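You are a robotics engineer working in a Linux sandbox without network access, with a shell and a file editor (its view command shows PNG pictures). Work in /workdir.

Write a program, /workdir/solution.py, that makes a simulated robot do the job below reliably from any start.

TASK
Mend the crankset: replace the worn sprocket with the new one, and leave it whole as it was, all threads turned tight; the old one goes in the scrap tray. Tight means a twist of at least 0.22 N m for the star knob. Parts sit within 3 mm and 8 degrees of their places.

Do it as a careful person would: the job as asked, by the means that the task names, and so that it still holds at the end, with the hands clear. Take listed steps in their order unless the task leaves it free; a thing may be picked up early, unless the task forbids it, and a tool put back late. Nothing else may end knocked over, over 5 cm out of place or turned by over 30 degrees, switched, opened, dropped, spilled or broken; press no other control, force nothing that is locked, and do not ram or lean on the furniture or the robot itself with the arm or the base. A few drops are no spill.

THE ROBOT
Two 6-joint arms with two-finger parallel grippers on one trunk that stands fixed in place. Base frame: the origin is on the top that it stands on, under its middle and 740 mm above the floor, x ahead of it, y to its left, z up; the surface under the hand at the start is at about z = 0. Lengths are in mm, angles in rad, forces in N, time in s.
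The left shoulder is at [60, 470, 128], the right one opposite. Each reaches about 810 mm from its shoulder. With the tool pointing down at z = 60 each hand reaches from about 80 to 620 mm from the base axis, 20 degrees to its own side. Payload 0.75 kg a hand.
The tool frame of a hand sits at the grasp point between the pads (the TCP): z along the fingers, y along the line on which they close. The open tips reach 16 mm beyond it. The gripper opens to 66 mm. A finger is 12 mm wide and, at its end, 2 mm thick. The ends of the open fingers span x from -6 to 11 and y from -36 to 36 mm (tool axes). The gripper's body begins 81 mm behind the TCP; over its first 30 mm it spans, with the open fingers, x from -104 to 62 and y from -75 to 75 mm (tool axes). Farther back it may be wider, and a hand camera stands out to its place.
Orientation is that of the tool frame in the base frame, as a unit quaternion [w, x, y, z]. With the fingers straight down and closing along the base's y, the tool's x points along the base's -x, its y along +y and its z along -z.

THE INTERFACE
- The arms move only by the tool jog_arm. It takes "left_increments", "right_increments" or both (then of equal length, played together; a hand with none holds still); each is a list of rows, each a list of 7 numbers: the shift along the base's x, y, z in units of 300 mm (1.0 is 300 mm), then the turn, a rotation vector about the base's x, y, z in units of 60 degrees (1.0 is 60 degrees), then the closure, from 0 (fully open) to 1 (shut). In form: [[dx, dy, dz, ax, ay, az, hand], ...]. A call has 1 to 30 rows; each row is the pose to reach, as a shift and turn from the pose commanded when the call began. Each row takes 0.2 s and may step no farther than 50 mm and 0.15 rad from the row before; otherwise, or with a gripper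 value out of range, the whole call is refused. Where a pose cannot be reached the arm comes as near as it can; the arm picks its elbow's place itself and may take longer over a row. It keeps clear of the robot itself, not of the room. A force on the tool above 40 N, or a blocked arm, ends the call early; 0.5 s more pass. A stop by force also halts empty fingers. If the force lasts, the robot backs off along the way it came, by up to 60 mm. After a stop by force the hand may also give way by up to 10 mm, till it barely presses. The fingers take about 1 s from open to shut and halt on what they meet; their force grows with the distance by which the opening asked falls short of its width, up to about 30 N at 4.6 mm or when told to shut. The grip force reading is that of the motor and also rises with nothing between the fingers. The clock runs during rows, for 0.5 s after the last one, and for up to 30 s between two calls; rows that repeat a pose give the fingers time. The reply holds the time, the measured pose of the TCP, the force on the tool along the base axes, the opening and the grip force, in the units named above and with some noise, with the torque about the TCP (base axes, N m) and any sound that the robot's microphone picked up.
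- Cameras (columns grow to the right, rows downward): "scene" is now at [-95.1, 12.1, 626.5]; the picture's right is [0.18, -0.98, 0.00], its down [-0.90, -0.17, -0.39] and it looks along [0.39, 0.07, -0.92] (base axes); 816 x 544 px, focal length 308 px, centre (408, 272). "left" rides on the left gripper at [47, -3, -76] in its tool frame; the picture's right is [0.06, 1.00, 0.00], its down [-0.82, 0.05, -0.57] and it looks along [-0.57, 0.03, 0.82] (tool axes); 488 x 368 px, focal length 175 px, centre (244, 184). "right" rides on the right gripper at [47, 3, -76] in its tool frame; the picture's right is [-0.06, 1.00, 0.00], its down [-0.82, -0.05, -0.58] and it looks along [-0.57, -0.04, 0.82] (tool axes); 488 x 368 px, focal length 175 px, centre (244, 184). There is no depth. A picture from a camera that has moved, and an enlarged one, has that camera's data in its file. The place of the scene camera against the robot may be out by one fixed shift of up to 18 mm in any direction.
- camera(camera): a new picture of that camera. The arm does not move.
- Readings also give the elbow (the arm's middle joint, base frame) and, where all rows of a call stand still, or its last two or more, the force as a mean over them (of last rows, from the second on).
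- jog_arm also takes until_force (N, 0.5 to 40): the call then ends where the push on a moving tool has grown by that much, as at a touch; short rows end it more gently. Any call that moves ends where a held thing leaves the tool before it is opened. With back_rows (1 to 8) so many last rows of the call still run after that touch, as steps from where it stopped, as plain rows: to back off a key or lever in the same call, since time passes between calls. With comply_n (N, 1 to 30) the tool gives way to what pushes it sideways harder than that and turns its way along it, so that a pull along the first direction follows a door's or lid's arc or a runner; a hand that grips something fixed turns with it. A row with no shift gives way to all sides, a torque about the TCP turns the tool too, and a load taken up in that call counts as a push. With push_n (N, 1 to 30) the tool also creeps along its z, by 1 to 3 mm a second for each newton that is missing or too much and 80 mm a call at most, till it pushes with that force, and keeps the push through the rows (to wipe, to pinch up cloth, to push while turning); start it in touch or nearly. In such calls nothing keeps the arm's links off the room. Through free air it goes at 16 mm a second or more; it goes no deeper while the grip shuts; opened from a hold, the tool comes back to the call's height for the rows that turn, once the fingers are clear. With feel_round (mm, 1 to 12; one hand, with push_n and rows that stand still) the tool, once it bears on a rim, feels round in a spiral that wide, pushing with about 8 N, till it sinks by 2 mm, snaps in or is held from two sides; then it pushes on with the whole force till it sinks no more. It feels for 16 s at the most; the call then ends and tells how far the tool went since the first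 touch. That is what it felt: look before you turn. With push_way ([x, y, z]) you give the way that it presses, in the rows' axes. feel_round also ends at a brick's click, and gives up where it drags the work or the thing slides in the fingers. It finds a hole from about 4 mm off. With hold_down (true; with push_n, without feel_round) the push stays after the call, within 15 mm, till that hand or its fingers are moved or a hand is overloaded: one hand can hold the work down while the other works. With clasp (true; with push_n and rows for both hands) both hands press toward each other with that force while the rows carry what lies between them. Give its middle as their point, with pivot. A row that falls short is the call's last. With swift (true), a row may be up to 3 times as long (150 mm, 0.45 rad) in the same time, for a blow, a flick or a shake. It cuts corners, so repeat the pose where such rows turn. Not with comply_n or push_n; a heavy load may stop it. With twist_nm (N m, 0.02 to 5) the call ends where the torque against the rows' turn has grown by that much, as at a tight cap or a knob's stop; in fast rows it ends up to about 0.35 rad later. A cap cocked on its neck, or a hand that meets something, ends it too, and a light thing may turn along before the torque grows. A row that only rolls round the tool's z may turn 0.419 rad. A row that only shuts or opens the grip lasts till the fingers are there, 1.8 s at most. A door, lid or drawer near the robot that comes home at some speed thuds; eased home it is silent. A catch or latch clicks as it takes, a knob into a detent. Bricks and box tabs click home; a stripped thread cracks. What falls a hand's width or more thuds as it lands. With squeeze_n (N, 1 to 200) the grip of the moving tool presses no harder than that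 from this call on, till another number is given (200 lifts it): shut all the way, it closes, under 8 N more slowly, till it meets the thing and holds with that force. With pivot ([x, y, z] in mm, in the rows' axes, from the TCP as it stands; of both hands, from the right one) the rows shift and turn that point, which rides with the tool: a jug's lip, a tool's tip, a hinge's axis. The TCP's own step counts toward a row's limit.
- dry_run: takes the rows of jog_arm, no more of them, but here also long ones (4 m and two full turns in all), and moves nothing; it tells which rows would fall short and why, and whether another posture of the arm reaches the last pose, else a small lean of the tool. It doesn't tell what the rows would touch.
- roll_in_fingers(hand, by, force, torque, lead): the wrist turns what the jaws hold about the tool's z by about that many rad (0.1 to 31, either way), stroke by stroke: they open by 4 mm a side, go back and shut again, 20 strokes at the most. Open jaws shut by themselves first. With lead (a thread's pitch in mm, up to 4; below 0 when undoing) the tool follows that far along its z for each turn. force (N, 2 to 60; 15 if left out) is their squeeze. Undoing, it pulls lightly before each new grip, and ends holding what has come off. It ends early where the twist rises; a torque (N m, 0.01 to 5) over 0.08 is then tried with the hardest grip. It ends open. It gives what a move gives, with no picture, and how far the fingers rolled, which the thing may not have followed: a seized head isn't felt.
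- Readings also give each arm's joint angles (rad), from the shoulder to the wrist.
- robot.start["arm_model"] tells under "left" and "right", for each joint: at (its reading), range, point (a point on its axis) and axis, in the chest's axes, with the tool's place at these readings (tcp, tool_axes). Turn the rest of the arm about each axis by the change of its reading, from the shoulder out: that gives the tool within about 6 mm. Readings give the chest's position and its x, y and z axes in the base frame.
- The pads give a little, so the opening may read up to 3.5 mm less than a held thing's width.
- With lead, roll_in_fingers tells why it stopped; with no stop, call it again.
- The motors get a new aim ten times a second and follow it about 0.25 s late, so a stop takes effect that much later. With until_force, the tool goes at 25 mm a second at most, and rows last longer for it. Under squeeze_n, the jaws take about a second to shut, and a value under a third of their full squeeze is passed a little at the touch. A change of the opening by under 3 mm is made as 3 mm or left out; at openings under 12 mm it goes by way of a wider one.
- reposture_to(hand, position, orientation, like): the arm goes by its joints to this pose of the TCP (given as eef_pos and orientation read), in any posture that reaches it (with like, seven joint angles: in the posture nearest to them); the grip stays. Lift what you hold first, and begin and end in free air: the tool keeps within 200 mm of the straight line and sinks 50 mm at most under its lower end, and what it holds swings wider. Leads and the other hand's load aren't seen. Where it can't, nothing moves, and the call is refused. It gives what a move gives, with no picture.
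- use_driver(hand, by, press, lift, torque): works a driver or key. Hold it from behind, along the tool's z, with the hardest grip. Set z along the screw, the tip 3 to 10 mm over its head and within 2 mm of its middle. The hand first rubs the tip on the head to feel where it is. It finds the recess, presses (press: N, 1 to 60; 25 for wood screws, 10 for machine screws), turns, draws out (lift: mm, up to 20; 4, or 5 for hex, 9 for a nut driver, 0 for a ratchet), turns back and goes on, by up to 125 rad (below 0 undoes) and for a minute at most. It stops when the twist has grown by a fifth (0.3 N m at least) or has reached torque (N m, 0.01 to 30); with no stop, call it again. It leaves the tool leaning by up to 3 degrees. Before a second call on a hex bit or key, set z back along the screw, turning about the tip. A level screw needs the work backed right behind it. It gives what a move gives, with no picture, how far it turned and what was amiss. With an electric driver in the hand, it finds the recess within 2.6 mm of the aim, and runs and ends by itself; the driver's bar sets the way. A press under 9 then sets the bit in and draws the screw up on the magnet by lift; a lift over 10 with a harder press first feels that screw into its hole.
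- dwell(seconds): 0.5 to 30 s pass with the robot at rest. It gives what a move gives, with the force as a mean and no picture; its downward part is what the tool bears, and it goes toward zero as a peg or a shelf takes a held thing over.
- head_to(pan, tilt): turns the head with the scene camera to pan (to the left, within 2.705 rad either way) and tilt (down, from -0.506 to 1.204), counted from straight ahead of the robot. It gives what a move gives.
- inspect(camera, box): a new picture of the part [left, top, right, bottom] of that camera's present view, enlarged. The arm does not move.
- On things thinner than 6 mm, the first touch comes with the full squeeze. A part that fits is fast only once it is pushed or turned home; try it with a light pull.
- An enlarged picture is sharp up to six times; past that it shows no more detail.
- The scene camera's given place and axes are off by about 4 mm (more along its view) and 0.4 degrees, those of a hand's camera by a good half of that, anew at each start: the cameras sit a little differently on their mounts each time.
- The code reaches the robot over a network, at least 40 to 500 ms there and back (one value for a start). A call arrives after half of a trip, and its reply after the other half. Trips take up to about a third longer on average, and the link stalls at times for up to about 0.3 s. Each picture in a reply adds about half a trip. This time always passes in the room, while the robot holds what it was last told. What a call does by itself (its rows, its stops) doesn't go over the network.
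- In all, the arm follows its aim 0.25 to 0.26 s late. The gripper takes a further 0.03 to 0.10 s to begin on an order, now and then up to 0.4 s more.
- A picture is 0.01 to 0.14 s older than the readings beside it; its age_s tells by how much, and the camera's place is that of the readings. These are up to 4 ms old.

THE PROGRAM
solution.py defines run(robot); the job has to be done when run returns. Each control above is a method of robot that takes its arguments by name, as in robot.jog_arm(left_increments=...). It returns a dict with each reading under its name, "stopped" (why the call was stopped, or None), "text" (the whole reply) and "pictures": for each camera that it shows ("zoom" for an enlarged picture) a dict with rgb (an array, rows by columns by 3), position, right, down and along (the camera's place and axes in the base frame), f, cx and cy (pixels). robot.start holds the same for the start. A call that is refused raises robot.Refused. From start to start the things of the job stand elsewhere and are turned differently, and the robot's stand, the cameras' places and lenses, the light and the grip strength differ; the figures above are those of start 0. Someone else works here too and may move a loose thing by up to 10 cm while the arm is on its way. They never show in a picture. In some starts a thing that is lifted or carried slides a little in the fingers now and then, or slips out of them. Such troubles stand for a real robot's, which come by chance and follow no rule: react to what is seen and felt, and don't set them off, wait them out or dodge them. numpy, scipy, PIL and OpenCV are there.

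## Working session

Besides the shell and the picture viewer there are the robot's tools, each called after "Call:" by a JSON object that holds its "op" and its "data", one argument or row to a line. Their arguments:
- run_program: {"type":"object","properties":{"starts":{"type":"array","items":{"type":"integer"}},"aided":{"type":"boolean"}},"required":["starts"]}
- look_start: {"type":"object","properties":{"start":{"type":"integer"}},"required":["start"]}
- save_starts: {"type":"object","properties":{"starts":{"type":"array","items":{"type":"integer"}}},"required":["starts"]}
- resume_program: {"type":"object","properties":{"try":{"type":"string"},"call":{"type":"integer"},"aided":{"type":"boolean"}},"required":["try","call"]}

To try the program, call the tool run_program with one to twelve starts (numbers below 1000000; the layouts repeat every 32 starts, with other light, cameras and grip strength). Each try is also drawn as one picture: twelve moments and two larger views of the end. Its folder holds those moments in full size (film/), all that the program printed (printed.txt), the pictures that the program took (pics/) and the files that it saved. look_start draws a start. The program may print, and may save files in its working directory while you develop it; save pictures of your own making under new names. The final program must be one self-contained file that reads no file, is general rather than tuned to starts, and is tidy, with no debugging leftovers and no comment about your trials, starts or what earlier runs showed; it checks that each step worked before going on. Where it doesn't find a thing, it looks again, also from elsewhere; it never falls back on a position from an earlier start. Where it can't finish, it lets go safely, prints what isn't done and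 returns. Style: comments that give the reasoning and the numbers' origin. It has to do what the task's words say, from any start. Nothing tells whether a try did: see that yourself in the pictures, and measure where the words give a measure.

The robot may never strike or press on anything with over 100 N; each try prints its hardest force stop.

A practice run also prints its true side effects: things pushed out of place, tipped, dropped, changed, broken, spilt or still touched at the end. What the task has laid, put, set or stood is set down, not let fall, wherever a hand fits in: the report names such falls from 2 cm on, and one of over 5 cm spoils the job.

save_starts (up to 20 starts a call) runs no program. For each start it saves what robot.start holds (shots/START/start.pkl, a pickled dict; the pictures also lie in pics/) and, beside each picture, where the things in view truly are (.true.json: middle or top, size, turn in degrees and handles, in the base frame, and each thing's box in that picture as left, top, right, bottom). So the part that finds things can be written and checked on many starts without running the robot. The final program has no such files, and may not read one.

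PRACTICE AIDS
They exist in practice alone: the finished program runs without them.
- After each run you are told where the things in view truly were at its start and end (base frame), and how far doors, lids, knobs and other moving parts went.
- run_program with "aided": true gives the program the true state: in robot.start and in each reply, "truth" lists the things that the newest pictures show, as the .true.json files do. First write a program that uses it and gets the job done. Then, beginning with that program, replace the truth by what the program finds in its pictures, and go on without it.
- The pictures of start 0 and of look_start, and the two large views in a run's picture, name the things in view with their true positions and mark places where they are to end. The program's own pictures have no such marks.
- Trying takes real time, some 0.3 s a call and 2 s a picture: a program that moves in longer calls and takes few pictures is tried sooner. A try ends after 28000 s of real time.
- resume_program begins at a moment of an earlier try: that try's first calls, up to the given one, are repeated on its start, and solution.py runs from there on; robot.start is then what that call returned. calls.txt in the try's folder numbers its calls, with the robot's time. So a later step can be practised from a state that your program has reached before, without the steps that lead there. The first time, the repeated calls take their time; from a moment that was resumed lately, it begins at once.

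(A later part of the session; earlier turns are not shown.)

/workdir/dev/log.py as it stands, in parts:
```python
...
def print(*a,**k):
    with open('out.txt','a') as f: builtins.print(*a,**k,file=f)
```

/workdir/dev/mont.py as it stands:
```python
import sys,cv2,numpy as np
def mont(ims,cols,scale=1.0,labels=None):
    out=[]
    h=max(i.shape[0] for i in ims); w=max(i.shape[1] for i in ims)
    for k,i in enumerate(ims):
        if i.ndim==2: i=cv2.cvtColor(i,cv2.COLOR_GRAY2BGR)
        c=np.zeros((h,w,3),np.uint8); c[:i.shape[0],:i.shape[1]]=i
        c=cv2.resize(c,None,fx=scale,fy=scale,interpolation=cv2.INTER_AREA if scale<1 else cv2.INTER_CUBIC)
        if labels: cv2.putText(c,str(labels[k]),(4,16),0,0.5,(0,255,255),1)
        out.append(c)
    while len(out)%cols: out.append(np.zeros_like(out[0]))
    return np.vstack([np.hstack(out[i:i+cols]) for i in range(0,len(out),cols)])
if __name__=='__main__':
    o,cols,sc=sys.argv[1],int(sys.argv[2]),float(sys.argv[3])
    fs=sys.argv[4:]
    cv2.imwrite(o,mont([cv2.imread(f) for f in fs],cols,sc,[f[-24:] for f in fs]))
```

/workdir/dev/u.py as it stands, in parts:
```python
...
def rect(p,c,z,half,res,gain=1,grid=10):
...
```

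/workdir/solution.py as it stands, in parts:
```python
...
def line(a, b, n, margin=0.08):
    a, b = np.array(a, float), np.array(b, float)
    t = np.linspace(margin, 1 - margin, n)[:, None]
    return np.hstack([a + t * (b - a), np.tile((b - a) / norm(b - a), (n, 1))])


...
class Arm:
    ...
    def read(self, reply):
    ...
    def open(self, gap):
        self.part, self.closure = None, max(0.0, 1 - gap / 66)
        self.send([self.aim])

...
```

```bash
cd /workdir && sed -n '401,$p' src/5_job.py
```

```text
            if not arm.calibrated:
                above = arm.over(self.hold_for(arm, part)[1], 80)
                part.pose = self.calibrate(arm, part.outline, part.pose, 30, above)
            elif not arm.aim_known:
                self.withdraw(arm)
            hold, H = self.hold_for(arm, part)
            arm.closure, yaw = 1 - (part.width + 20) / 66, yaw_of(part.pose)
            self.travel(arm, H @ pose([0, 0, -50]))
            if not (arm.calibrated and self.locate(arm, part)):
                self.find(part)
                continue
            yaw += 0 if part.round else wrap(yaw_of(part.pose) - yaw, part.period)
            goal = pose(apply(part.pose, part.grip), yaw=yaw) @ hold.hand
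            if apart(goal, H) > 15:
                continue
            arm.reach(goal @ pose([0, 0, -28]), within=1.5)
            arm.reach(goal, step=6, free=False)
            if norm((goal - arm.hand())[:3, 3]) > 7 or not self.grasp(arm, part):
                arm.open(part.width + 20)
                arm.rise(45)
                continue
            part.spot = pose([*part.pose[:2, 3], 0], yaw=yaw_of(goal if part.round else part.pose))
            arm.rise(25, step=6)
            if not hold.then:
                return
            arm.rise(20)
            arm.in_hand = arm.in_hand @ part.frame @ inv(hold.then.frame)
            part.posture = hold.then
            self.park(arm, self.free_spot(arm, part))
        raise GiveUp(f"the {part.name} could not be picked up")

    def set_down(self, arm, spot, place, early=10):
        """Lower the held part onto a spot till it bears, and let go unless it bore too `early`."""
        part = arm.part
        self.travel(arm, raised(arm.placing(spot), 25))
        if tilt_of(arm.hand()) > np.pi - 0.25:      # the outlines are those seen from above
            self.measure_grip(arm)
        H = arm.placing(spot)
        arm.reach(raised(H, 7), within=2, step=6, free=False)
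        arm.lower(raised(H, -1 if part is self.crank else -6), push=5)      # the crank would tip
        if arm.held()[2, 3] > spot[2, 3] + early:
            note("EARLY", arm.held()[:3, 3])  #DEV
            arm.rise(30)
            return False
        self.release(arm, place)
        part.pose = raised(level(part.pose), spot[2, 3])
        self.locate(arm, part)
        return True

    def park(self, arm, spot):
        for early in (10, 10, 22):          # if it bears early everywhere, it hangs low in the fingers
            if self.set_down(arm, spot, "bench", early):
                return
            self.survey()
            spot = self.free_spot(arm, arm.part, between=arm.part is self.worn)
        raise GiveUp(f"the {arm.part.name} could not be set down")

    # --------------------------------------------------------- off and onto the shaft

    def take_off(self, part):
        """Draw the topmost part up off the shaft."""
        if part is self.knob:
            return self.unscrew_knob()
        arm = self.main
        H = self.stand @ downward(part.grip + [0, 0, part.pose[2, 3]], 0)
        for higher in (2, 5, 0):            # rather too high than on the next part down
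            arm.closure = 1 - (part.width + 20) / 66
            self.travel(arm, at_height(H, 160))
            self.sight_stand(arm)
            arm.reach(raised(H, 25), within=1.5)
            arm.reach(raised(H, higher), within=0.5, step=6, free=False)
            if self.grasp(arm, part):
                return arm.move(at_height(H, STUD_TOP + 14 + part.grip[2]), step=4, free=False)
            arm.open(part.width + 20)
        raise GiveUp(f"the {part.name} could not be gripped on the shaft")

    def lined_up(self, z, yaw=0.0):
        """The hand's pose that holds its part in line with the shaft, the underside at height z."""
        arm = self.main
        turn = yaw_of(arm.held()) - yaw_of(arm.hand()) + yaw
        if arm.part is not self.knob:       # the hole is square
            turn -= wrap(turn, arm.part.period)
        return self.stand @ pose([0, 0, z], yaw=turn) @ inv(arm.in_hand)

    def bring_over_stud(self, yaw=0.0):
        """Hold the part just over the stud and measure it there; tell if it is still well held."""
        arm = self.main
        self.travel(arm, self.lined_up(STUD_TOP + 22, yaw))
        if not (self.measure_grip(arm) and arm.holds_well()):
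            return False
        arm.reach(self.lined_up(STUD_TOP + 6, yaw), within=1.2)
        if arm.part is not self.new:        # a sprocket hides the stand
            self.sight_stand(arm)
        return self.measure_grip(arm)

    def wiggle(self, H, size):
        """While pressing, lead the hole once round a circle of `size` mm and rock it about its axis."""
        arm, path = self.main, []
        hole, base = arm.in_hand[:3, 3], arm.joints_for(at_height(H, arm.hand()[2, 3] - 2), arm.q)
        for a in np.arange(11) * np.pi / 5:
            aside = apply(H, hole)[:2] + size * np.array([np.cos(a), np.sin(a)])
            path.append(arm.sideways(base + LAST_JOINT * 0.035 * size * np.sin(2.5 * a), aside, hole))
        arm.follow(path + [base], free=False)
        note("    wiggle", size, dev_err(arm.hand(), H), arm.force.round())  #DEV

    def put_on(self, part):
        """Slide the held part down the square shaft; if it gets to its seat, let go and say so."""
        arm = self.main
        for _ in range(2):
            if not self.bring_over_stud():
                break
            arm.reach(self.lined_up(STUD_TOP + 3), within=0.8)
            arm.reach(self.lined_up(SHOULDER + 2.5), within=0.3, step=3, free=False)
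            sizes = [0.5, 0.9, 1.3, 1.8, 2.4]
            while not arm.lower(self.lined_up(SHOULDER - 6)) and sizes:
                self.wiggle(self.lined_up(SHOULDER), sizes.pop(0))
            if part is self.crank:          # it may have tipped in the fingers and stayed on top
                self.measure_grip(arm)
            if arm.held()[2, 3] < SHOULDER - 2:
                for _ in range(3):
                    if not arm.lower(self.lined_up(part.seat + 2), push=6):
                        self.wiggle(self.lined_up(part.seat), 0.7)
                arm.lower(self.lined_up(part.seat - (1 if part is self.crank else 3)))
                if part is self.crank:
                    self.measure_grip(arm)
                note("  seated", arm.held()[2, 3] - part.seat)  #DEV
                if arm.held()[2, 3] < part.seat + SEATED:
                    self.release(arm, "shaft")
                    return True
            note("AGAIN", part.name)  #DEV
            arm.rise(STUD_TOP + 14 - arm.held()[2, 3], step=4)
        return False

    # ------------------------------------------------------------------------ knob

    def knob_window(self):
        """The middle of the wrist's strokes, turned away from pole and card."""
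        middles = np.array([0, 0.25, -0.25, 0.5, -0.5])
        yaws = yaw_of(self.stand) + middles[:, None] + np.linspace(-0.5, 0.5, 9) * STROKE
        xy = self.stand[:2, 3]
        room = self.room(without=self.knob).clearance(self.main.shape(KNOB_OPENING), xy, yaws, 180)
        return middles[(np.minimum(room, 20) - 1000 * ~self.main.reaches(xy, yaws)).min(1).argmax()]

    def on_knob(self, yaw):
        """The hand's pose on the knob, which stands the higher the less of its thread is engaged."""
        rise = np.clip(STROKES - self.engaged, 0, STROKES) * PITCH * STROKE / (2 * np.pi)
        return self.stand @ downward(self.knob.grip + [0, 0, self.knob.seat + rise], yaw)

    def regrip_knob(self, yaw):
        """Open, turn the wrist back to where a stroke begins, and shut again."""
        arm, H = self.main, self.on_knob(yaw)
        if arm.closure == 1:
            arm.open(KNOB_OPENING)
            arm.roll(wrap(yaw_of(H) - yaw_of(arm.hand())), 0.38)
        if apart(arm.hand(), H) > 1.3 or abs(arm.hand()[2, 3] - H[2, 3]) > 2:
            arm.reach(H, within=0.8, step=6)
        arm.shut()
        if not self.knob.fills(arm.gap):
            raise Lost

    def comes_up(self):
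        """Pull on the knob with about 12 N. If the thread holds it, ease off again."""
        arm = self.main
        aim, z = arm.aim, arm.hand()[2, 3]
        arm.rise(4, step=2)
        note("    pull", (arm.hand()[2, 3] - z).round(1), arm.force.round())  #DEV
        if arm.hand()[2, 3] - z > 2:
            return True
        arm.send([aim])
        return False

    def unscrew_knob(self):
        arm, knob = self.main, self.knob
        yaw = self.knob_window() - STROKE / 2
        arm.closure = 1 - KNOB_OPENING / 66
        self.travel(arm, raised(self.on_knob(yaw), 45))
        arm.reach(raised(self.on_knob(yaw), 28), within=1.5)
        while self.engaged > -STROKES:
            self.regrip_knob(yaw)
            arm.roll(STROKE)
            self.engaged -= 1
            note("  undo", self.engaged, arm.gap, dev_err(arm.hand(), self.on_knob(yaw))[:5], arm.force.round(), arm.twist)  #DEV
            # Once it may be free it is not let go before a pull has shown that it still holds.
            if self.engaged < 6 and self.comes_up():
                self.engaged, knob.pose = 0, pose(arm.hand()[:3, 3] - knob.grip)
                if not self.grasp(arm, knob):
                    raise Lost
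                return arm.rise(16, step=4)
        raise GiveUp("the star knob did not come off")

    def start_thread(self, yaw):
        """Set the held knob on the stud and give it a stroke under a light push; tell if it took."""
        arm = self.main
        for _ in range(4):
            if not self.bring_over_stud(yaw):
                break
            arm.reach(self.lined_up(STUD_TOP + 2.5, yaw), within=0.3, step=3, free=False)
            arm.lower(self.lined_up(self.knob.seat, yaw))
            self.wiggle(self.lined_up(STUD_TOP, yaw), 0.8)
            base, hole = arm.joints_for(raised(arm.hand(), -2), arm.q), arm.in_hand[:3, 3]
            arm.follow([arm.sideways(base - a * LAST_JOINT, self.stand[:2, 3], hole)
                        for a in np.linspace(0, STROKE, 17)], free=False)
            note("  started", arm.held()[:3, 3] - self.stand[:3, 3], arm.force.round(), arm.twist)  #DEV
            if not self.comes_up():
                self.engaged = 1
                self.seated(self.knob)
                return True
            note("AGAIN knob")  #DEV
            arm.rise(15, step=4)
        return False

    def screw_on_knob(self):
        """Screw the held knob on and tighten it; tell whether it is on."""
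        arm, yaw = self.main, self.knob_window() + STROKE / 2
        if not self.start_thread(yaw):
            return False
        running, twist = [], 0              # readings of mere friction; the most twist beyond it
        while twist < TIGHT:
            if self.engaged > 2 * STROKES:
                raise GiveUp("the star knob did not come tight")
            self.regrip_knob(yaw)
            turned = 0
            while turned < STROKE - 0.01 and twist < TIGHT:
                # On its seat the twist grows by up to 6 N m per rad, so near it the steps are small.
                step = STROKE if self.engaged < STROKES - 2 else STROKE / 21 if twist < 0.12 else 0.03
                arm.roll(-step)
                turned += step
                if step == STROKE:
                    running.append(arm.twist)
                twist = max(twist, arm.twist - min(np.median(running), 0.3))
                note("  tighten", self.engaged, round(turned, 2), arm.gap, arm.force.round(), arm.twist, ((arm.aim - arm.q)[5] * 1e3).round(1))  #DEV
            self.engaged += 1
        note("  TIGHT", self.engaged - 1 + round(turned / STROKE, 1), arm.twist, np.median(running))  #DEV
        arm.open(KNOB_OPENING)
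        arm.rise(45)
        return True

    # ----------------------------------------------------------------------- steps
    # A step starts from wherever its part is, and tells whether it has been seen to succeed.

    def remove(self, part):
        if part.place == "shaft":
            self.survey()
            part.spot = self.parking_spot(part)
            self.take_off(part)
            self.park(self.main, part.spot)
        return True

    def is_home(self, part):
        # A knob that binds early sits askew in its thread, or on a stack that is too high.
        return (part.place == "shaft" and part.pose[2, 3] - self.stand[2, 3] < part.seat + SEATED
                and (part is not self.knob or self.engaged > STROKES - 3))

    def fit(self, part):
        if self.is_home(part):
            return True
        if part.place == "shaft":
            self.take_off(part)
        else:
            self.pick_up(self.main, part)
        if self.screw_on_knob() if part is self.knob else self.put_on(part):
            self.find_on_shaft(part)
        else:
            self.park(self.main, part.spot)     # a new grip from the bench holds it straight again
        if self.is_home(part):
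            self.seated(part)
        return self.is_home(part)

    def find_tray(self, arm, yaw):
        """Measure the tray with the hand's camera, which has to stand over its far half for that."""
        for _ in range(4):
            before = self.tray.pose
            self.travel(arm, pose(before[:3, 3], yaw=yaw) @ downward([-25, 0, 90], 0))
            if not self.locate(arm, self.tray, reach=60):
                self.survey()
            if apart(self.tray.pose, before) < 15:
                return

    def scrap(self, part):
        self.survey()
        arm = max(self.arms, key=lambda arm: arm.ceiling(self.tray.pose[:2, 3]))
        self.pick_up(arm, part)
        yaw = self.tray_yaw(arm)
        self.find_tray(arm, yaw)
        if not self.set_down(arm, pose(apply(self.tray.pose, (0, 0, TRAY_FLOOR)), yaw=yaw), "tray"):
            self.park(arm, part.spot)
            return False
        self.find_tray(arm, yaw)
        if apart(part.pose, self.tray.pose) > 45:       # in a corner it is 30 mm off the middle
            self.find(part)
        return part.place == "tray"

    def tray_yaw(self, arm):
        xy = self.tray.pose[:2, 3]
        yaws = yaw_of(self.tray.pose) + np.arange(4) * np.pi / 2
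        room = self.room().clearance(arm.shape(66), xy, yaws, 90)
        score = np.minimum(room, 40) - 4 * abs(wrap(yaws - yaw_of(arm.hand())))
        return yaws[(score - 1000 * ~arm.reaches(xy, yaws, spare=0.2)).argmax()]

    def recover(self, part):
        """The part has slipped from the fingers: back off and see where it went."""
        arm = next((arm for arm in self.arms if arm.part), self.main)
        note("LOST", part.name, arm.hand()[:3, 3])  #DEV
        near_shaft = arm is self.main and apart(arm.hand(), self.stand) < part.grip[0] + 60
        arm.open(part.width + 20)
        arm.rise(45)
        part.posture = part.upright
        if not arm.aim_known:
            self.withdraw(arm)
        if not (near_shaft and self.find_on_shaft(part)):
            self.find(part)

    def prepare(self):
        """Find everything, and calibrate the arm at the crankset on it."""
        self.find_crankset()
        self.main, self.helper = sorted(self.arms, key=lambda arm: -arm.ceiling(self.stand[:2, 3]))
        self.survey()
        for z in (178, 200, 225):
            above = self.stand @ downward([0, 0, z], 0)
            stand = self.calibrate(self.main, stand_outline(self.stack()), self.stand, 120, above)
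            if self.main.calibrated:
                break
        else:
            raise GiveUp("the hand's camera did not find the crankset")
        shift = (stand - self.stand)[:3, 3]
        self.scene_shift += shift
        self.stand = stand
        for part in self.parts:
            if part.place == "shaft":
                self.seated(part)
            elif part.pose is None:
                self.find(part)
            else:
                part.pose = pose(shift) @ part.pose

    def work(self):
        self.prepare()
        while self.steps:
            step, part = self.steps[0]
            for _ in range(6):
                try:
                    note("==", step.__name__, part.name)  #DEV
                    if step(part):
                        break
                except Lost:
                    self.recover(part)
            else:
                raise GiveUp(f"six attempts to {step.__name__} the {part.name} failed")
            self.steps.pop(0)

    def clear_hands(self):
        """Set down what is still held, and take the hands away."""
        for arm in self.arms:
            try:
                if arm.part:
                    self.park(arm, arm.part.spot)
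                if arm.closure == 1:
                    arm.open(KNOB_OPENING)
                self.withdraw(arm)
            except (GiveUp, Lost, self.robot.Refused) as reason:
                print(f"The {arm.side} hand could not be cleared: {reason!r}")


def run(robot):
    job = Job(robot)
    try:
        job.work()
        print("The new sprocket is on, the star knob is tight and the worn one is in the tray.")
    except (GiveUp, robot.Refused) as reason:
        not_done = "; ".join(f"{step.__name__} the {part.name}" for step, part in job.steps)
        print(f"Stopped: {reason}. Not done: {not_done}.")
    job.clear_hands()
```

```bash
cd /workdir/dev && cat ed.py o.sh s.py x_slip.py wrap.py build.sh && ls .. && python3 s.py 18 40 | cut -c1-220 | tail -40
```

```text
import glob
def sub(old,new,cnt=1):
    hits=[(f,open(f).read()) for f in sorted(glob.glob('/workdir/src/*.py'))]; n=sum(s.count(old) for f,s in hits)
    assert n==cnt or (cnt==0 and n), (n,old[:80])
    for f,s in hits:
        if old in s: open(f,'w').write(s.replace(old,new))
def block(start,end,new):
    hits=[(f,open(f).read()) for f in sorted(glob.glob('/workdir/src/*.py'))]; hits=[h for h in hits if start in h[1]]; assert len(hits)==1 and hits[0][1].count(start)==1,start
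    f,s=hits[0]; i=s.index(start); j=s.index(end,i+1) if end else len(s); open(f,'w').write(s[:i]+new+s[j:])
# o.sh RUN_START from to [exclude]
awk -v a=$2 -v b=$3 '($1+0>=a && $1+0<=b)' /workdir/runs/$(printf %03d ${1%_*})_*[a-z]${1#*_}/out.txt | grep -v "${4:-@@}" | sed 's/  */ /g;s/\[ /[/g;s/ \]/]/g;s/\. / /g;s/\.\]/]/g;s/-0 /0 /g;s/\.0,/,/g' | cut -c1-170
import sys,glob,re,numpy as np
def nums(s): return [float(x) for x in re.findall(r'-?\d+\.?\d*',s)]
def short(l):
    l=re.sub(r' +',' ',l.strip()).replace('[ ','[').replace(' ]',']').replace('. ',' ').replace('.]',']').replace('.0,',',').replace(' sprocket','').replace('star ','')
    return l[:135]
for d in sorted(glob.glob(f'/workdir/runs/{int(sys.argv[1]):03d}_*'),key=lambda d:int(d.split('start')[1])):
    if len(sys.argv)>2 and d.split('start')[1] not in sys.argv[2:]: continue
    print('##',d.split('/')[-1]); steps=set(); wig=[]; best=None
    for l in open(d+'/out.txt'):
        w=l.split()
        if len(w)<2: continue
        k=w[1]; br=re.findall(r'\[([^\]]*)\]',l); show=False
        if k!='wiggle' and k!='lower' and wig:
            if len(wig)>1: print('  ',wig[0],'wiggles',len(wig),cur)
            wig=[]
        if k!='spot' and best: print('  ',short(best[1])); best=None
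        if k=='==':
            cur=' '.join(w[2:]); show=cur in steps; steps.add(cur)
        elif k=='wiggle': wig.append(w[0])
        elif k=='TIGHT': show=not 17.5<float(w[2])<18.8
        elif 'left the tool' in l: pass
        elif k.isupper() or 'Traceback' in l or 'Error' in l: show=True
        elif k=='grip':
            e=np.array(nums(br[0])); q=nums(l.split(']')[2])[0]
            show=q<0.6 or abs(e[:3]).max()>4.5 or abs(e[3:5]).max()>7
        elif k=='locate':
            e=np.array(nums(br[1])); q=nums(l.split(']')[2])[0]
            show=q<0.6 or abs(e[:2]).max()>(16 if 'tray' in l else 10) or abs(e[2])>(9 if 'tray' in l else 5)
        elif k=='shaft':
            e=np.array(nums(br[0])); q=nums(l.split(']')[1])[0]; show=q<0.65 or abs(e[:3]).max()>(4.5 if 'crank' in l else 2)
        elif k=='stand':
            e=np.array(nums(br[0])); q=nums(l.split(']')[1])[0]; show=q<0.68 or abs(e[:3]).max()>1.5
        elif k in('crankset','sighting'): show=float(w[-1])<0.66
        elif k=='spot' and w[2]!='for':
            if int(w[0])>12 and (best is None or float(w[-1])>best[0]): best=(float(w[-1]),l)
        elif k=='spot': show=min(float(w[-1])+4,float(w[-2]))<7
        elif k=='travel': show=float(w[-2])<5
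        elif k=='grasp': show=float(w[-1])<5 or 'ODD' in l
        elif k=='reach': e=np.array(nums(br[0])); show=abs(e[2])>4 or abs(e[:2]).max()>2.5
        if show: print('  ',short(l))

# ---- injected slips (development only)
SLIP = dict(rng=None, left=None, key=None, done=set())
WHICH = ('star knob', 'crank', 'spacer')
send0 = Arm.send
def send(self, aims):
    S = SLIP
    if S['rng'] is None: S['rng'] = np.random.default_rng(int(abs(self.q).sum() * 1e6))
    if self.part is None: S['left'] = None; S['key'] = None
    elif S['key'] is None:
        S['key'] = key = (self.part.name, self.hand()[2, 3] > 60)
        if key not in S['done'] and self.part.name in WHICH and S['rng'].random() < 0.6: S['left'] = int(S['rng'].integers(8, 40))
        S['done'].add(key)
    if S['left'] is not None:
        if S['left'] < len(aims):
            k, S['left'] = S['left'], None
            if k: send0(self, aims[:k])
            note('INJECT', self.part.name, self.held()[:3, 3])
            self.closure = 1 - (self.gap + 6) / 66; send0(self, [self.aim] * 2)
            self.closure = 1.0; self.aim_known = False
            return send0(self, [self.aim] * 2)
        S['left'] -= len(aims)
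    return send0(self, aims)
Arm.send = send


# ---- development wrapper
import pickle, traceback, time
np.set_printoptions(suppress=True, linewidth=170, precision=1)
LOG = []; TRUTH = {}; NOW = [0]; PICS = [None]
class Logged:
    def __init__(s, r):
        s.r = r; s.start = r.start; s.Refused = r.Refused; s.add('start', {}, r.start)
    def add(s, n, k, r):
        q = {a: b for a, b in r.items() if a != 'pictures'}
        q['pictures'] = {c: {a: (b if a != 'rgb' else cv2.imencode('.png', b)[1]) for a, b in p.items()} for c, p in r.get('pictures', {}).items()}
        LOG.append((n, k, q, {}))
        if q['pictures']: PICS[0] = len(LOG) - 1; TRUTH.clear()
        for t in r.get('truth') or []:
            if 'centre' in t: TRUTH[t['name']] = t
        NOW[0] = r.get('time_s', NOW[0])
        for l in r.get('text', '').splitlines():
            if any(w in l.lower() for w in ('sound', 'thud', 'crack', 'click', 'heard')): note('SOUND', l[:150])
    def __getattr__(s, n):
        f = getattr(s.r, n)
        def g(**k):
            r = f(**k); s.add(n, k, r); return r
        return g
def note(*a):
    with open('out.txt', 'a') as f: print(len(LOG) - 1, *a, file=f)
def dev_err(A, H): return np.r_[A[:3, 3] - H[:3, 3], np.degrees(rotvec(A[:3, :3] @ H[:3, :3].T))].round(1)
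def dev_true(part): return ' '.join(f"T{t['centre']},{t['yaw']},{t['tilt']}" for n, t in TRUTH.items() if part.name in n)
def dev_look(arm, view):
    view.index = len(LOG) - 1
    LOG[-1][3].update(T=view.pose.copy(), open=np.packbits(view.open), fits=[])
    if arm: LOG[-1][3].update(H=arm.hand(), gap=arm.gap, G=arm.in_hand if arm.part else None, part=arm.part and arm.part.name)
def dev_fit(matches, T, good):
    k = 0
    for view, points, *_ in matches:
        if hasattr(view, 'index'): LOG[view.index][3]['fits'].append((T, view.pixels(apply(T, points)), good[k:k + len(points)]))
        k += len(points)
run0 = run
def run(robot):
    t = time.process_time()
    try: run0(Logged(robot))
    except Exception: note(traceback.format_exc()); print(traceback.format_exc()[-400:])
    finally:
        pickle.dump(LOG, open('log.pkl', 'wb')); print('calls', len(LOG), 'time', NOW[0], 'cpu', round(time.process_time() - t))
cd /workdir
if [ "$1" = final ]; then cat src/[1-5]_*.py | grep -v '#DEV' > solution.py; else cat src/[1-5]_*.py dev/wrap.py $1 > solution.py; fi
python3 -c "import ast;ast.parse(open('/workdir/solution.py').read())"; wc -l solution.py
dev
pics
runs
shots
solution.py
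src
src_v14
start0
## 018_start40
   132 INJECT knob [288.5 -382.9 131.1]
   133 SOUND heard: thud
   134 LOST knob [288.6 -383.4 152.1]
   143 spot knob 180 [410.2 -281.3 -2.4] -12.0 0.98
   143 == remove knob
   159 INJECT crank [46.3 -174.7 22.6]
   161 LOST crank [1.9 -148.9 40.7]
   171 spot crank 0 [47.4 -180.3 3.4] 153.0 0.86
   171 == remove crank
   190 INJECT spacer [231.8 -293.2 131]
   191 SOUND heard: thud
   192 LOST spacer [232.4 -293.7 150.4]
   203 spot spacer 90 [221.4 -316.8 -2.4] 54.0 0.88
   203 == remove spacer
   265 grasp ODD 0 14 room -5.0
   276 reach 5 [-0.4 -0.1 4.4 0.2 0.6 0.1] [-6 -5 22]
   282 INJECT spacer [258.8 -337.3 48.3]
   284 LOST spacer [258.7 -337.1 70.5]
   295 spot spacer 90 [253.1 -338.4 -2.4] 157.0 0.98
   295 == fit spacer
   296 grasp ODD 0 14 room 5.0
   325 grasp ODD 40 0 room 39.0
   423 grasp ODD 50 3 room 28.0
   509 INJECT knob [422.6 -276 176.5]
   510 SOUND heard: thud
   511 LOST knob [433.3 -284.1 206.2]
   520 spot knob 180 [563.9 -417.9 -2.3] 18.0 0.99
   520 == fit knob
   521 grasp ODD 40 0 room 38.0
   523 STOPPED stopped in row 5 (right hand): the force on the tool passed its limit at 40 N (the readings are from after the stop); the c
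   524 STOPPED stopped in row 19 (right hand): the force on the tool passed its limit at 40 N (the readings are from after the stop); the 
```

```bash
cd /workdir/dev && bash o.sh 18_40 420 530 "lower\|wiggle" | cut -c1-200 | head -90; grep STOPPED ../runs/018*40/out.txt | cut -c1-600; ls ../runs/018*40
```

```text
420 shaft crank [1 -0.4 3 -0.1 -5.4 0.1] 0.9 T[100, -240, 119.0],-180,5
420 == fit star knob
423 grasp ODD 50 3 room 28.0
423 travel [457 -291 48] 168.0 z 266.0 3 12 12
426 locate star knob [411.8 -278.3 2.4] [1.6 3 2.4 0.6 0.4 1.9] 0.8 T[413, -285, 14.0],18,180
428 reach 1 [-0.4 0.1 -0.5 -0.2 0.1 0] [4 0 -3]
435 reach 5 [1.3 -1 1.4 0.2 -0.7 -0.2] [-4 -2 4]
436 shut star knob 40.6 [-6 -2 2]
508 spot for star knob [498 -309] 150.0 32.0 29.0
508 travel [506 -314 56] -30.0 z 205.0 2 12 12
509 INJECT star knob [422.6 -276 176.5]
510 SOUND heard: thud
511 LOST star knob [433.3 -284.1 206.2]
513 travel [295 -470 315] 117.0 z 315.0 2 12 12
518 aim [3.9 -2.8 0] [[0.8 -10.4 7.2 -2.1 -12.4 -4]
520 spot star knob 180 [563.9 -417.9 -2.3] 18.0 0.99
520 == fit star knob
521 grasp ODD 40 0 room 38.0
521 travel [572 -379 55] 78.0 z 322.0 2 12 12
523 STOPPED stopped in row 5 (right hand): the force on the tool passed its limit at 40 N (the readings are from after the stop); the commanded pose is now the measured o
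523 travel [572 -379 55] 78.0 z 216.0 2 12 12
524 STOPPED stopped in row 19 (right hand): the force on the tool passed its limit at 40 N (the readings are from after the stop); the commanded pose is now the measured 
524 travel [295 -470 315] 66.0 z 214.0 2 12 12
529 aim [22.5 -15.8 0] [[6.1 -25.9 56.2 1 -44.2 -2.3]
523 STOPPED stopped in row 5 (right hand): the force on the tool passed its limit at 40 N (the readings are from after the stop); the commanded pose is now the measured one [] [ 569.8 -380.5  182.5] [ 139.4  313.    -5.8 -393.2   13.7  -96.5]
524 STOPPED stopped in row 19 (right hand): the force on the tool passed its limit at 40 N (the readings are from after the stop); the commanded pose is now the measured one [] [ 570.6 -380.6  168.9] [ 106.6  303.2  -49.5 -303.9   43.2  -70.8]
calls.txt
film
film.png
log.pkl
out.txt
pics
printed.txt
solution.py
```

View /workdir/runs/018_start40/film.png

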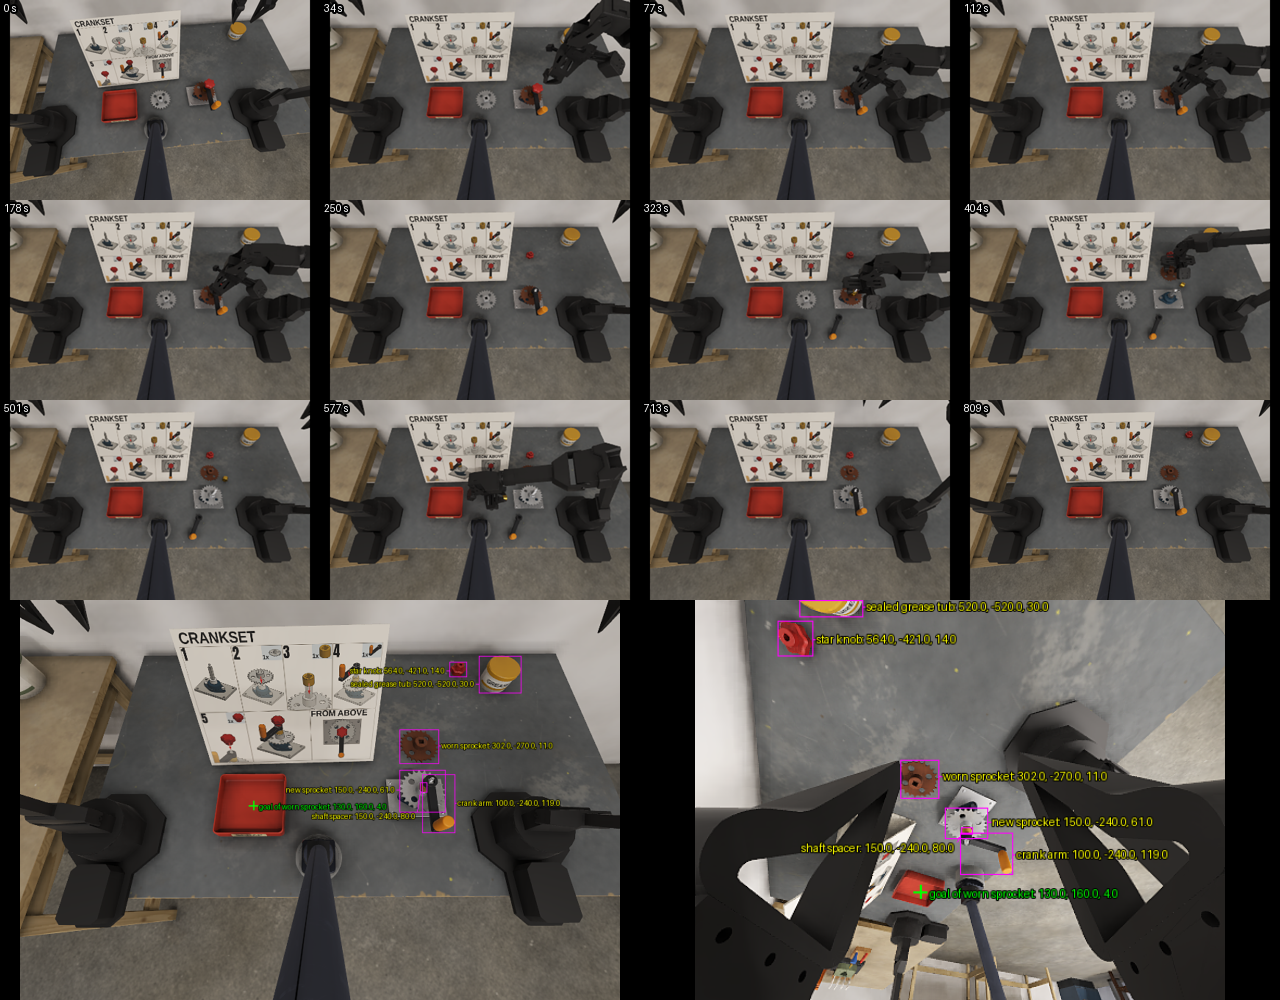

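```bash
cd /workdir/dev && ls -d ../runs/018*; cat ../runs/018*40/printed.txt | tail -5 | cut -c1-300; cat u.py | head -40; cat t24.py | head -40
```

```text
../runs/018_start34
../runs/018_start36
../runs/018_start37
../runs/018_start38
../runs/018_start39
../runs/018_start40
Stopped: the right arm's way is blocked. Not done: fit the star knob; scrap the worn sprocket.
calls 530 time 809.2 cpu 26
import numpy as np, cv2, json, pickle, sys, glob
sys.path.insert(0,'/workdir/dev')
from mont import mont
np.set_printoptions(suppress=True,linewidth=170,precision=3)
def loadpic(path):
    d=json.load(open(path.replace('.png','.json')))
    d={k:(np.array(v) if isinstance(v,list) else v) for k,v in d.items()}
    d['rgb']=cv2.imread(path)[:,:,::-1].copy(); return d
def rundir(n):
    n=str(n).split('_'); return glob.glob(f'/workdir/runs/{int(n[0]):03d}_'+('*' if len(n)==1 else '*[a-z]'+n[1]))[0]
def loadlog(n):
    L=pickle.load(open(rundir(n)+'/log.pkl','rb'))
    return L
def pic(e):
    p=dict(list(e[2]['pictures'].values())[0]); p['rgb']=cv2.imdecode(p['rgb'],1); return p
def rect(p,c,z,half,res,gain=1,grid=10):
    n=int(2*half/res); u=(np.arange(n)+.5)*res-half
    X,Y=np.meshgrid(c[0]+u,c[1]-u); P=np.stack([X,Y,0*X+z],-1)-p['position']
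    d=P@p['along']; mx=p['cx']+p['f']*(P@p['right'])/d-.5; my=p['cy']+p['f']*(P@p['down'])/d-.5
    im=cv2.remap(p['rgb'][:,:,::-1],mx.astype('f'),my.astype('f'),cv2.INTER_CUBIC)
    im=np.clip(im*float(gain),0,255).astype('uint8')
    if grid:
        for a in np.arange(-(half//grid)*grid,half,grid):
            for b in np.arange(-(half//grid)*grid,half,grid):
                cv2.circle(im,(int((a+half)/res),int((b+half)/res)),2 if a==0 or b==0 else 1,(0,255,0),-1)
    return im
from u import *
exec(open('/workdir/solution.py').read())
np.set_printoptions(precision=2)
knob,crank,spacer,worn,new,tray=make_parts()
def view(L,i):
    e=L[i]; v=View(pic(e)); v.pose=e[3]['T']; v.open=np.unpackbits(e[3]['open'])[:v.open.size].reshape(v.open.shape); return v
if __name__=='__main__':
    L=loadlog('14_29'); ims=[]
    for i in (449,453,487,492,499):
        v=view(L,i); o=[]
        for knob.posture in knob.postures:
            T=search(v,knob.outline,knob.turns(level(L[i][3]['fits'][-1][0])),20)
            T,q=refine([v],knob.outline,T,[20,20,5,.01,.01,.1],level(T)); o.append(f'{q:.2f} {T[:3,3].round()}')
            if knob.posture is knob.postures[1]:
                im=pic(L[i])['rgb'][:368,:488,::-1].copy()
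                for u_ in v.project(knob.outline,T)[1]: cv2.circle(im,tuple(int(round(c)) for c in u_),0,(0,255,0),-1)
                ims.append(im)
        print(i,*o)
    cv2.imwrite('m.png',cv2.resize(np.hstack([ims[0][60:310,150:400],ims[2][70:320,110:360]]),None,fx=2.5,fy=2.5))
    # spacer outline
    cases=[]
    for d in sorted(glob.glob('/workdir/runs/01[34]_*')):
        L=pickle.load(open(d+'/log.pkl','rb'))
        for l in open(d+'/out.txt'):
            w=l.split()
            if len(w)>2 and w[1] in('locate','grip','shaft') and w[2]=='spacer':
                T,_,g=L[int(w[0])][3]['fits'][0]
                if g.mean()>.62: cases.append((w[1],view(L,int(w[0])),T))
    for r in (11.6,12,12.3,12.6):
        def f(eye):
            e=ring(r,18,48); return e[e[:,:2]@eye[:2]>0]
        o={}
        for k,v,T in cases:
            p,px,n=v.project(f,T)
            if len(p):
                found,c=v.nearest_edges(px,n,5); m=((found-px)*n).sum(1); o.setdefault(k,[]).append((np.median(m),np.mean((abs(m)<1)&(c>0))))
        print(r,{k:np.r_[np.mean(x,0),np.std(x,0)[0]].round(2) for k,x in o.items()})
```

```bash
cd /workdir/dev && cat > t30.py <<'E'
from u import *
exec(open('/workdir/solution.py').read())
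import collections
C=collections.defaultdict(list); ims=[]
for s in range(32):
    st=pickle.load(open(f'/workdir/shots/{s}/start.pkl','rb'))
    f=glob.glob(f'/workdir/shots/{s}/**/*scene*.true.json',recursive=True)
    t=json.load(open(f[0])); t=t if isinstance(t,list) else t.get('things',t)
    for x in t:
        if 'centre' in x: C[x['name']].append(x['centre']+list(x.get('size',[])))
    if s%2==0 and s<24:
        p=st['pictures']['scene']; p={k:np.array(v) for k,v in p.items()}
        im=rect(p,(150,0),0,800,5,1.2,0); im=np.rot90(im).copy()
        cv2.line(im,(0,70),(320,70),(0,255,0),1)
        ims.append(im[20:260])
for k,v in C.items(): print(k,len(v),np.min(v,0),np.max(v,0))
print([tuple(x[:2]) for x in C['sealed grease tub']])
cv2.imwrite('m.png',np.vstack([np.hstack(ims[i:i+4]) for i in (0,4,8)]))
E
python3 t30.py
```

```text
new sprocket 32 [  -1. -202.   11.  102.  102.   21.] [270. 262.  11. 102. 102.  21.]
shaft spacer 32 [   0. -240.   80.   26.   26.   18.] [150. 240.  80.  26.  26.  18.]
crank arm 32 [  48. -240.  122.  124.   28.   66.] [198. 240. 122. 124.  28.  66.]
star knob 32 [   0. -240.  119.   42.   42.   28.] [150. 240. 119.  42.  42.  28.]
worn sprocket 32 [   0. -240.   61.  102.  102.   21.] [150. 240.  61. 102. 102.  21.]
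sealed grease tub 6 [ 520. -520.   30.   86.   86.   60.] [ 520. -420.   30.   86.   86.   60.]
scrap tray 8 [  70. -260.   16.  160.  150.   32.] [130. 260.  16. 160. 150.  32.]
leaflet 3 [ 371. -170.  133.  420.  193.  265.] [439.   2. 133. 420. 193. 265.]
[(520.0, -420.0), (520.0, -520.0), (520.0, -520.0), (520.0, -520.0), (520.0, -420.0), (520.0, -520.0)]
```

View /workdir/dev/m.png

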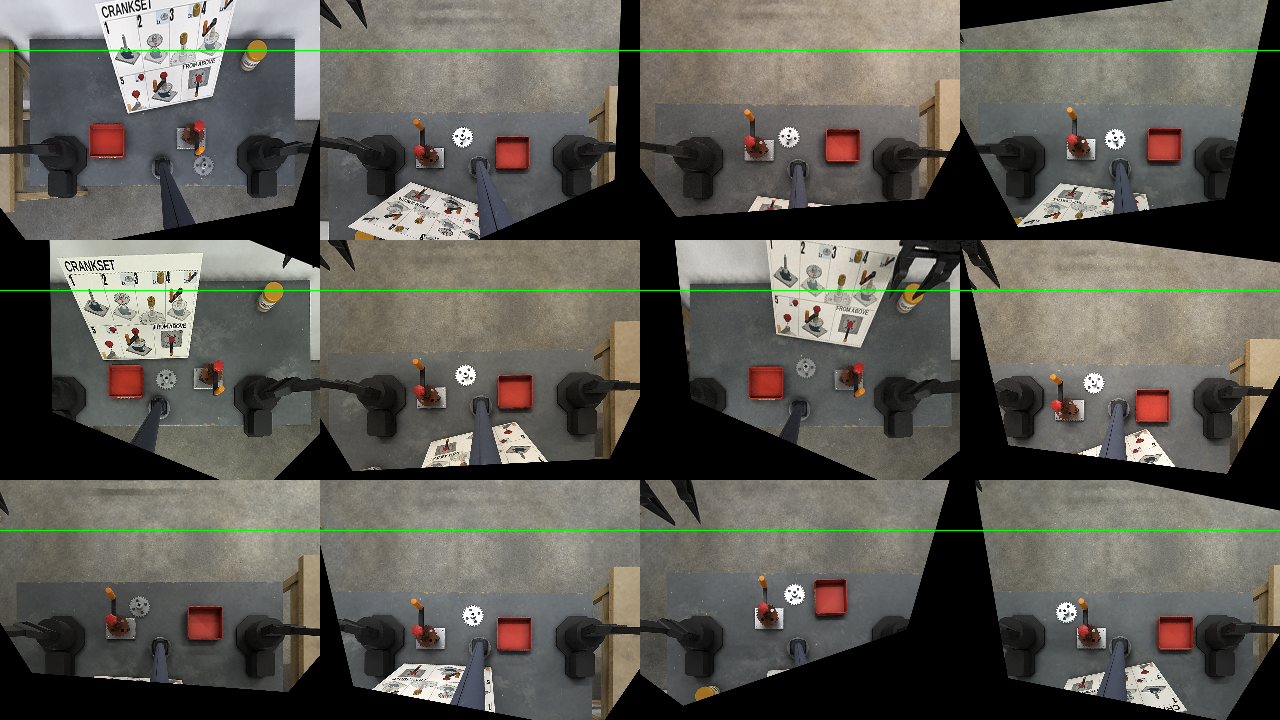

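```bash
cd /workdir/dev && for d in ../runs/0{09,10,11,12,13,14,15,16}_*; do [ -f $d/out.txt ] && ! grep -q INJECT $d/out.txt && grep -q LOST $d/out.txt && { echo "## $(basename $d)"; grep "LOST\| shut\|==" $d/out.txt | grep -B2 LOST | sed 's/  */ /g' | cut -c1-90 | tr '\n' '|' ; echo; }; done 2>/dev/null | cut -c1-600; ls ../runs | wc -l
```

```text
## 013_start10
303 == fit crank|313 shut crank 17.2 [-0. 4. 1.]|314 LOST crank [-40.1 151.3 43. ]|
## 013_start13
212 == fit new sprocket|221 shut new sprocket 31.1 [-1. 3. 4.]|223 LOST new sprocket [194.8 -12.8 133.9]|
## 014_start21
232 == fit new sprocket|241 shut new sprocket 31.3 [-0. -5. 3.]|243 LOST new sprocket [ 11.8 -177.1 120.1]|
## 014_start26
205 == fit new sprocket|213 shut new sprocket 31.2 [1. 3. 6.]|214 LOST new sprocket [151.3 75.3 41.8]|
## 014_start28
183 == remove spacer|204 shut spacer 22.8 [-1. 8. 4.]|205 LOST spacer [ 43.5 176.2 133.1]|
## 016_start29
197 == remove worn sprocket|209 shut worn sprocket 31.2 [ 1. -2. -1.]|210 LOST worn sprocket [157.2 233.2 92. ]|219 == remove worn sprocket|234 shut worn sprocket 31.2 [ 1. -0. 2.]|235 LOST worn sprocket [157.6 232.9 104.8]|
67
```

```bash
cd /workdir/dev && python3 s.py 18 36 | head -20; bash o.sh 18_36 180 215 "reach\|lower" | grep "spot\|LOST\|INJ\|shaft" | head
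```

```text
## 018_start36
   132 INJECT knob [221.5 278 18.6]
   140 reach 5 [3.7 -1 10.1 -1.2 -1.1 0.1] [-3 8 28]
   141 EARLY [223.1 274.6 17.2]
   149 grip knob [-4.5 3 -4.6 0.1 0 22.2] [3.9 0.8 25.1] 0.23 40.3 T[-27, 180, 24.0],121,1
   149 grip knob [3.1 -1.7 -16.1 0.2 -0.2 21.9] [-5.2 0.6 36.5] 0.86 40.3 T[-27, 180, 24.0],121,1
   182 INJECT crank [-110.8 259.2 67.8]
   184 LOST crank [-61.7 259.3 85.9]
   197 spot crank 88 [-44.3 284.4 -4.9] 80.0 0.73
   197 == remove crank
   216 INJECT spacer [118.6 196.4 130.2]
   218 LOST spacer [119.4 198.3 149.9]
   228 shaft spacer [1.3 -0.4 11.3 -0.4 3.4 4] 0.28 T[137, 210, 66.0],47,90
   233 spot spacer 90 [158 227 -0.5] 138.0 0.9
   233 == remove spacer
   250 SOUND heard: thud, thud, thud, thud
   263 locate new [172.9 48 -1.9] [8.3 6.7 -1.3 0.2 -0 9] 0.14 T[222, 61, 11.0],-143,0
   270 spot new 0 [221.4 56.8 -0.6] 37.0 0.73
   329 grasp ODD 0 14 room -13.0
   331 locate spacer [-45.4 295.9 -1.2] [-0 17 -1.2 -0 -0.1 -1.4] 0.28 T[1644, -1643, -727.0],-75,90
182 INJECT crank [-110.8 259.2 67.8]
184 LOST crank [-61.7 259.3 85.9]
194 spot crank 0 [-147.3 269.5 0.8] 0.0 0.3
195 spot crank 0 [-148 266.5 0.1] -10.0 0.45
196 spot crank 0 [-257.4 521.7 -1.9] -75.0 0.16
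197 spot crank 0 [-255 430.7 2.3] 83.0 0.15
197 spot crank 88 [-43.9 280.4 2.5] 86.0 0.35
197 spot crank 88 [-43.9 287 0.4] 81.0 0.31
197 spot crank 88 [-266.5 434.2 -0.6] -171.0 0.19
197 spot crank 88 [-259.6 541.6 -1] 16.0 0.14
```

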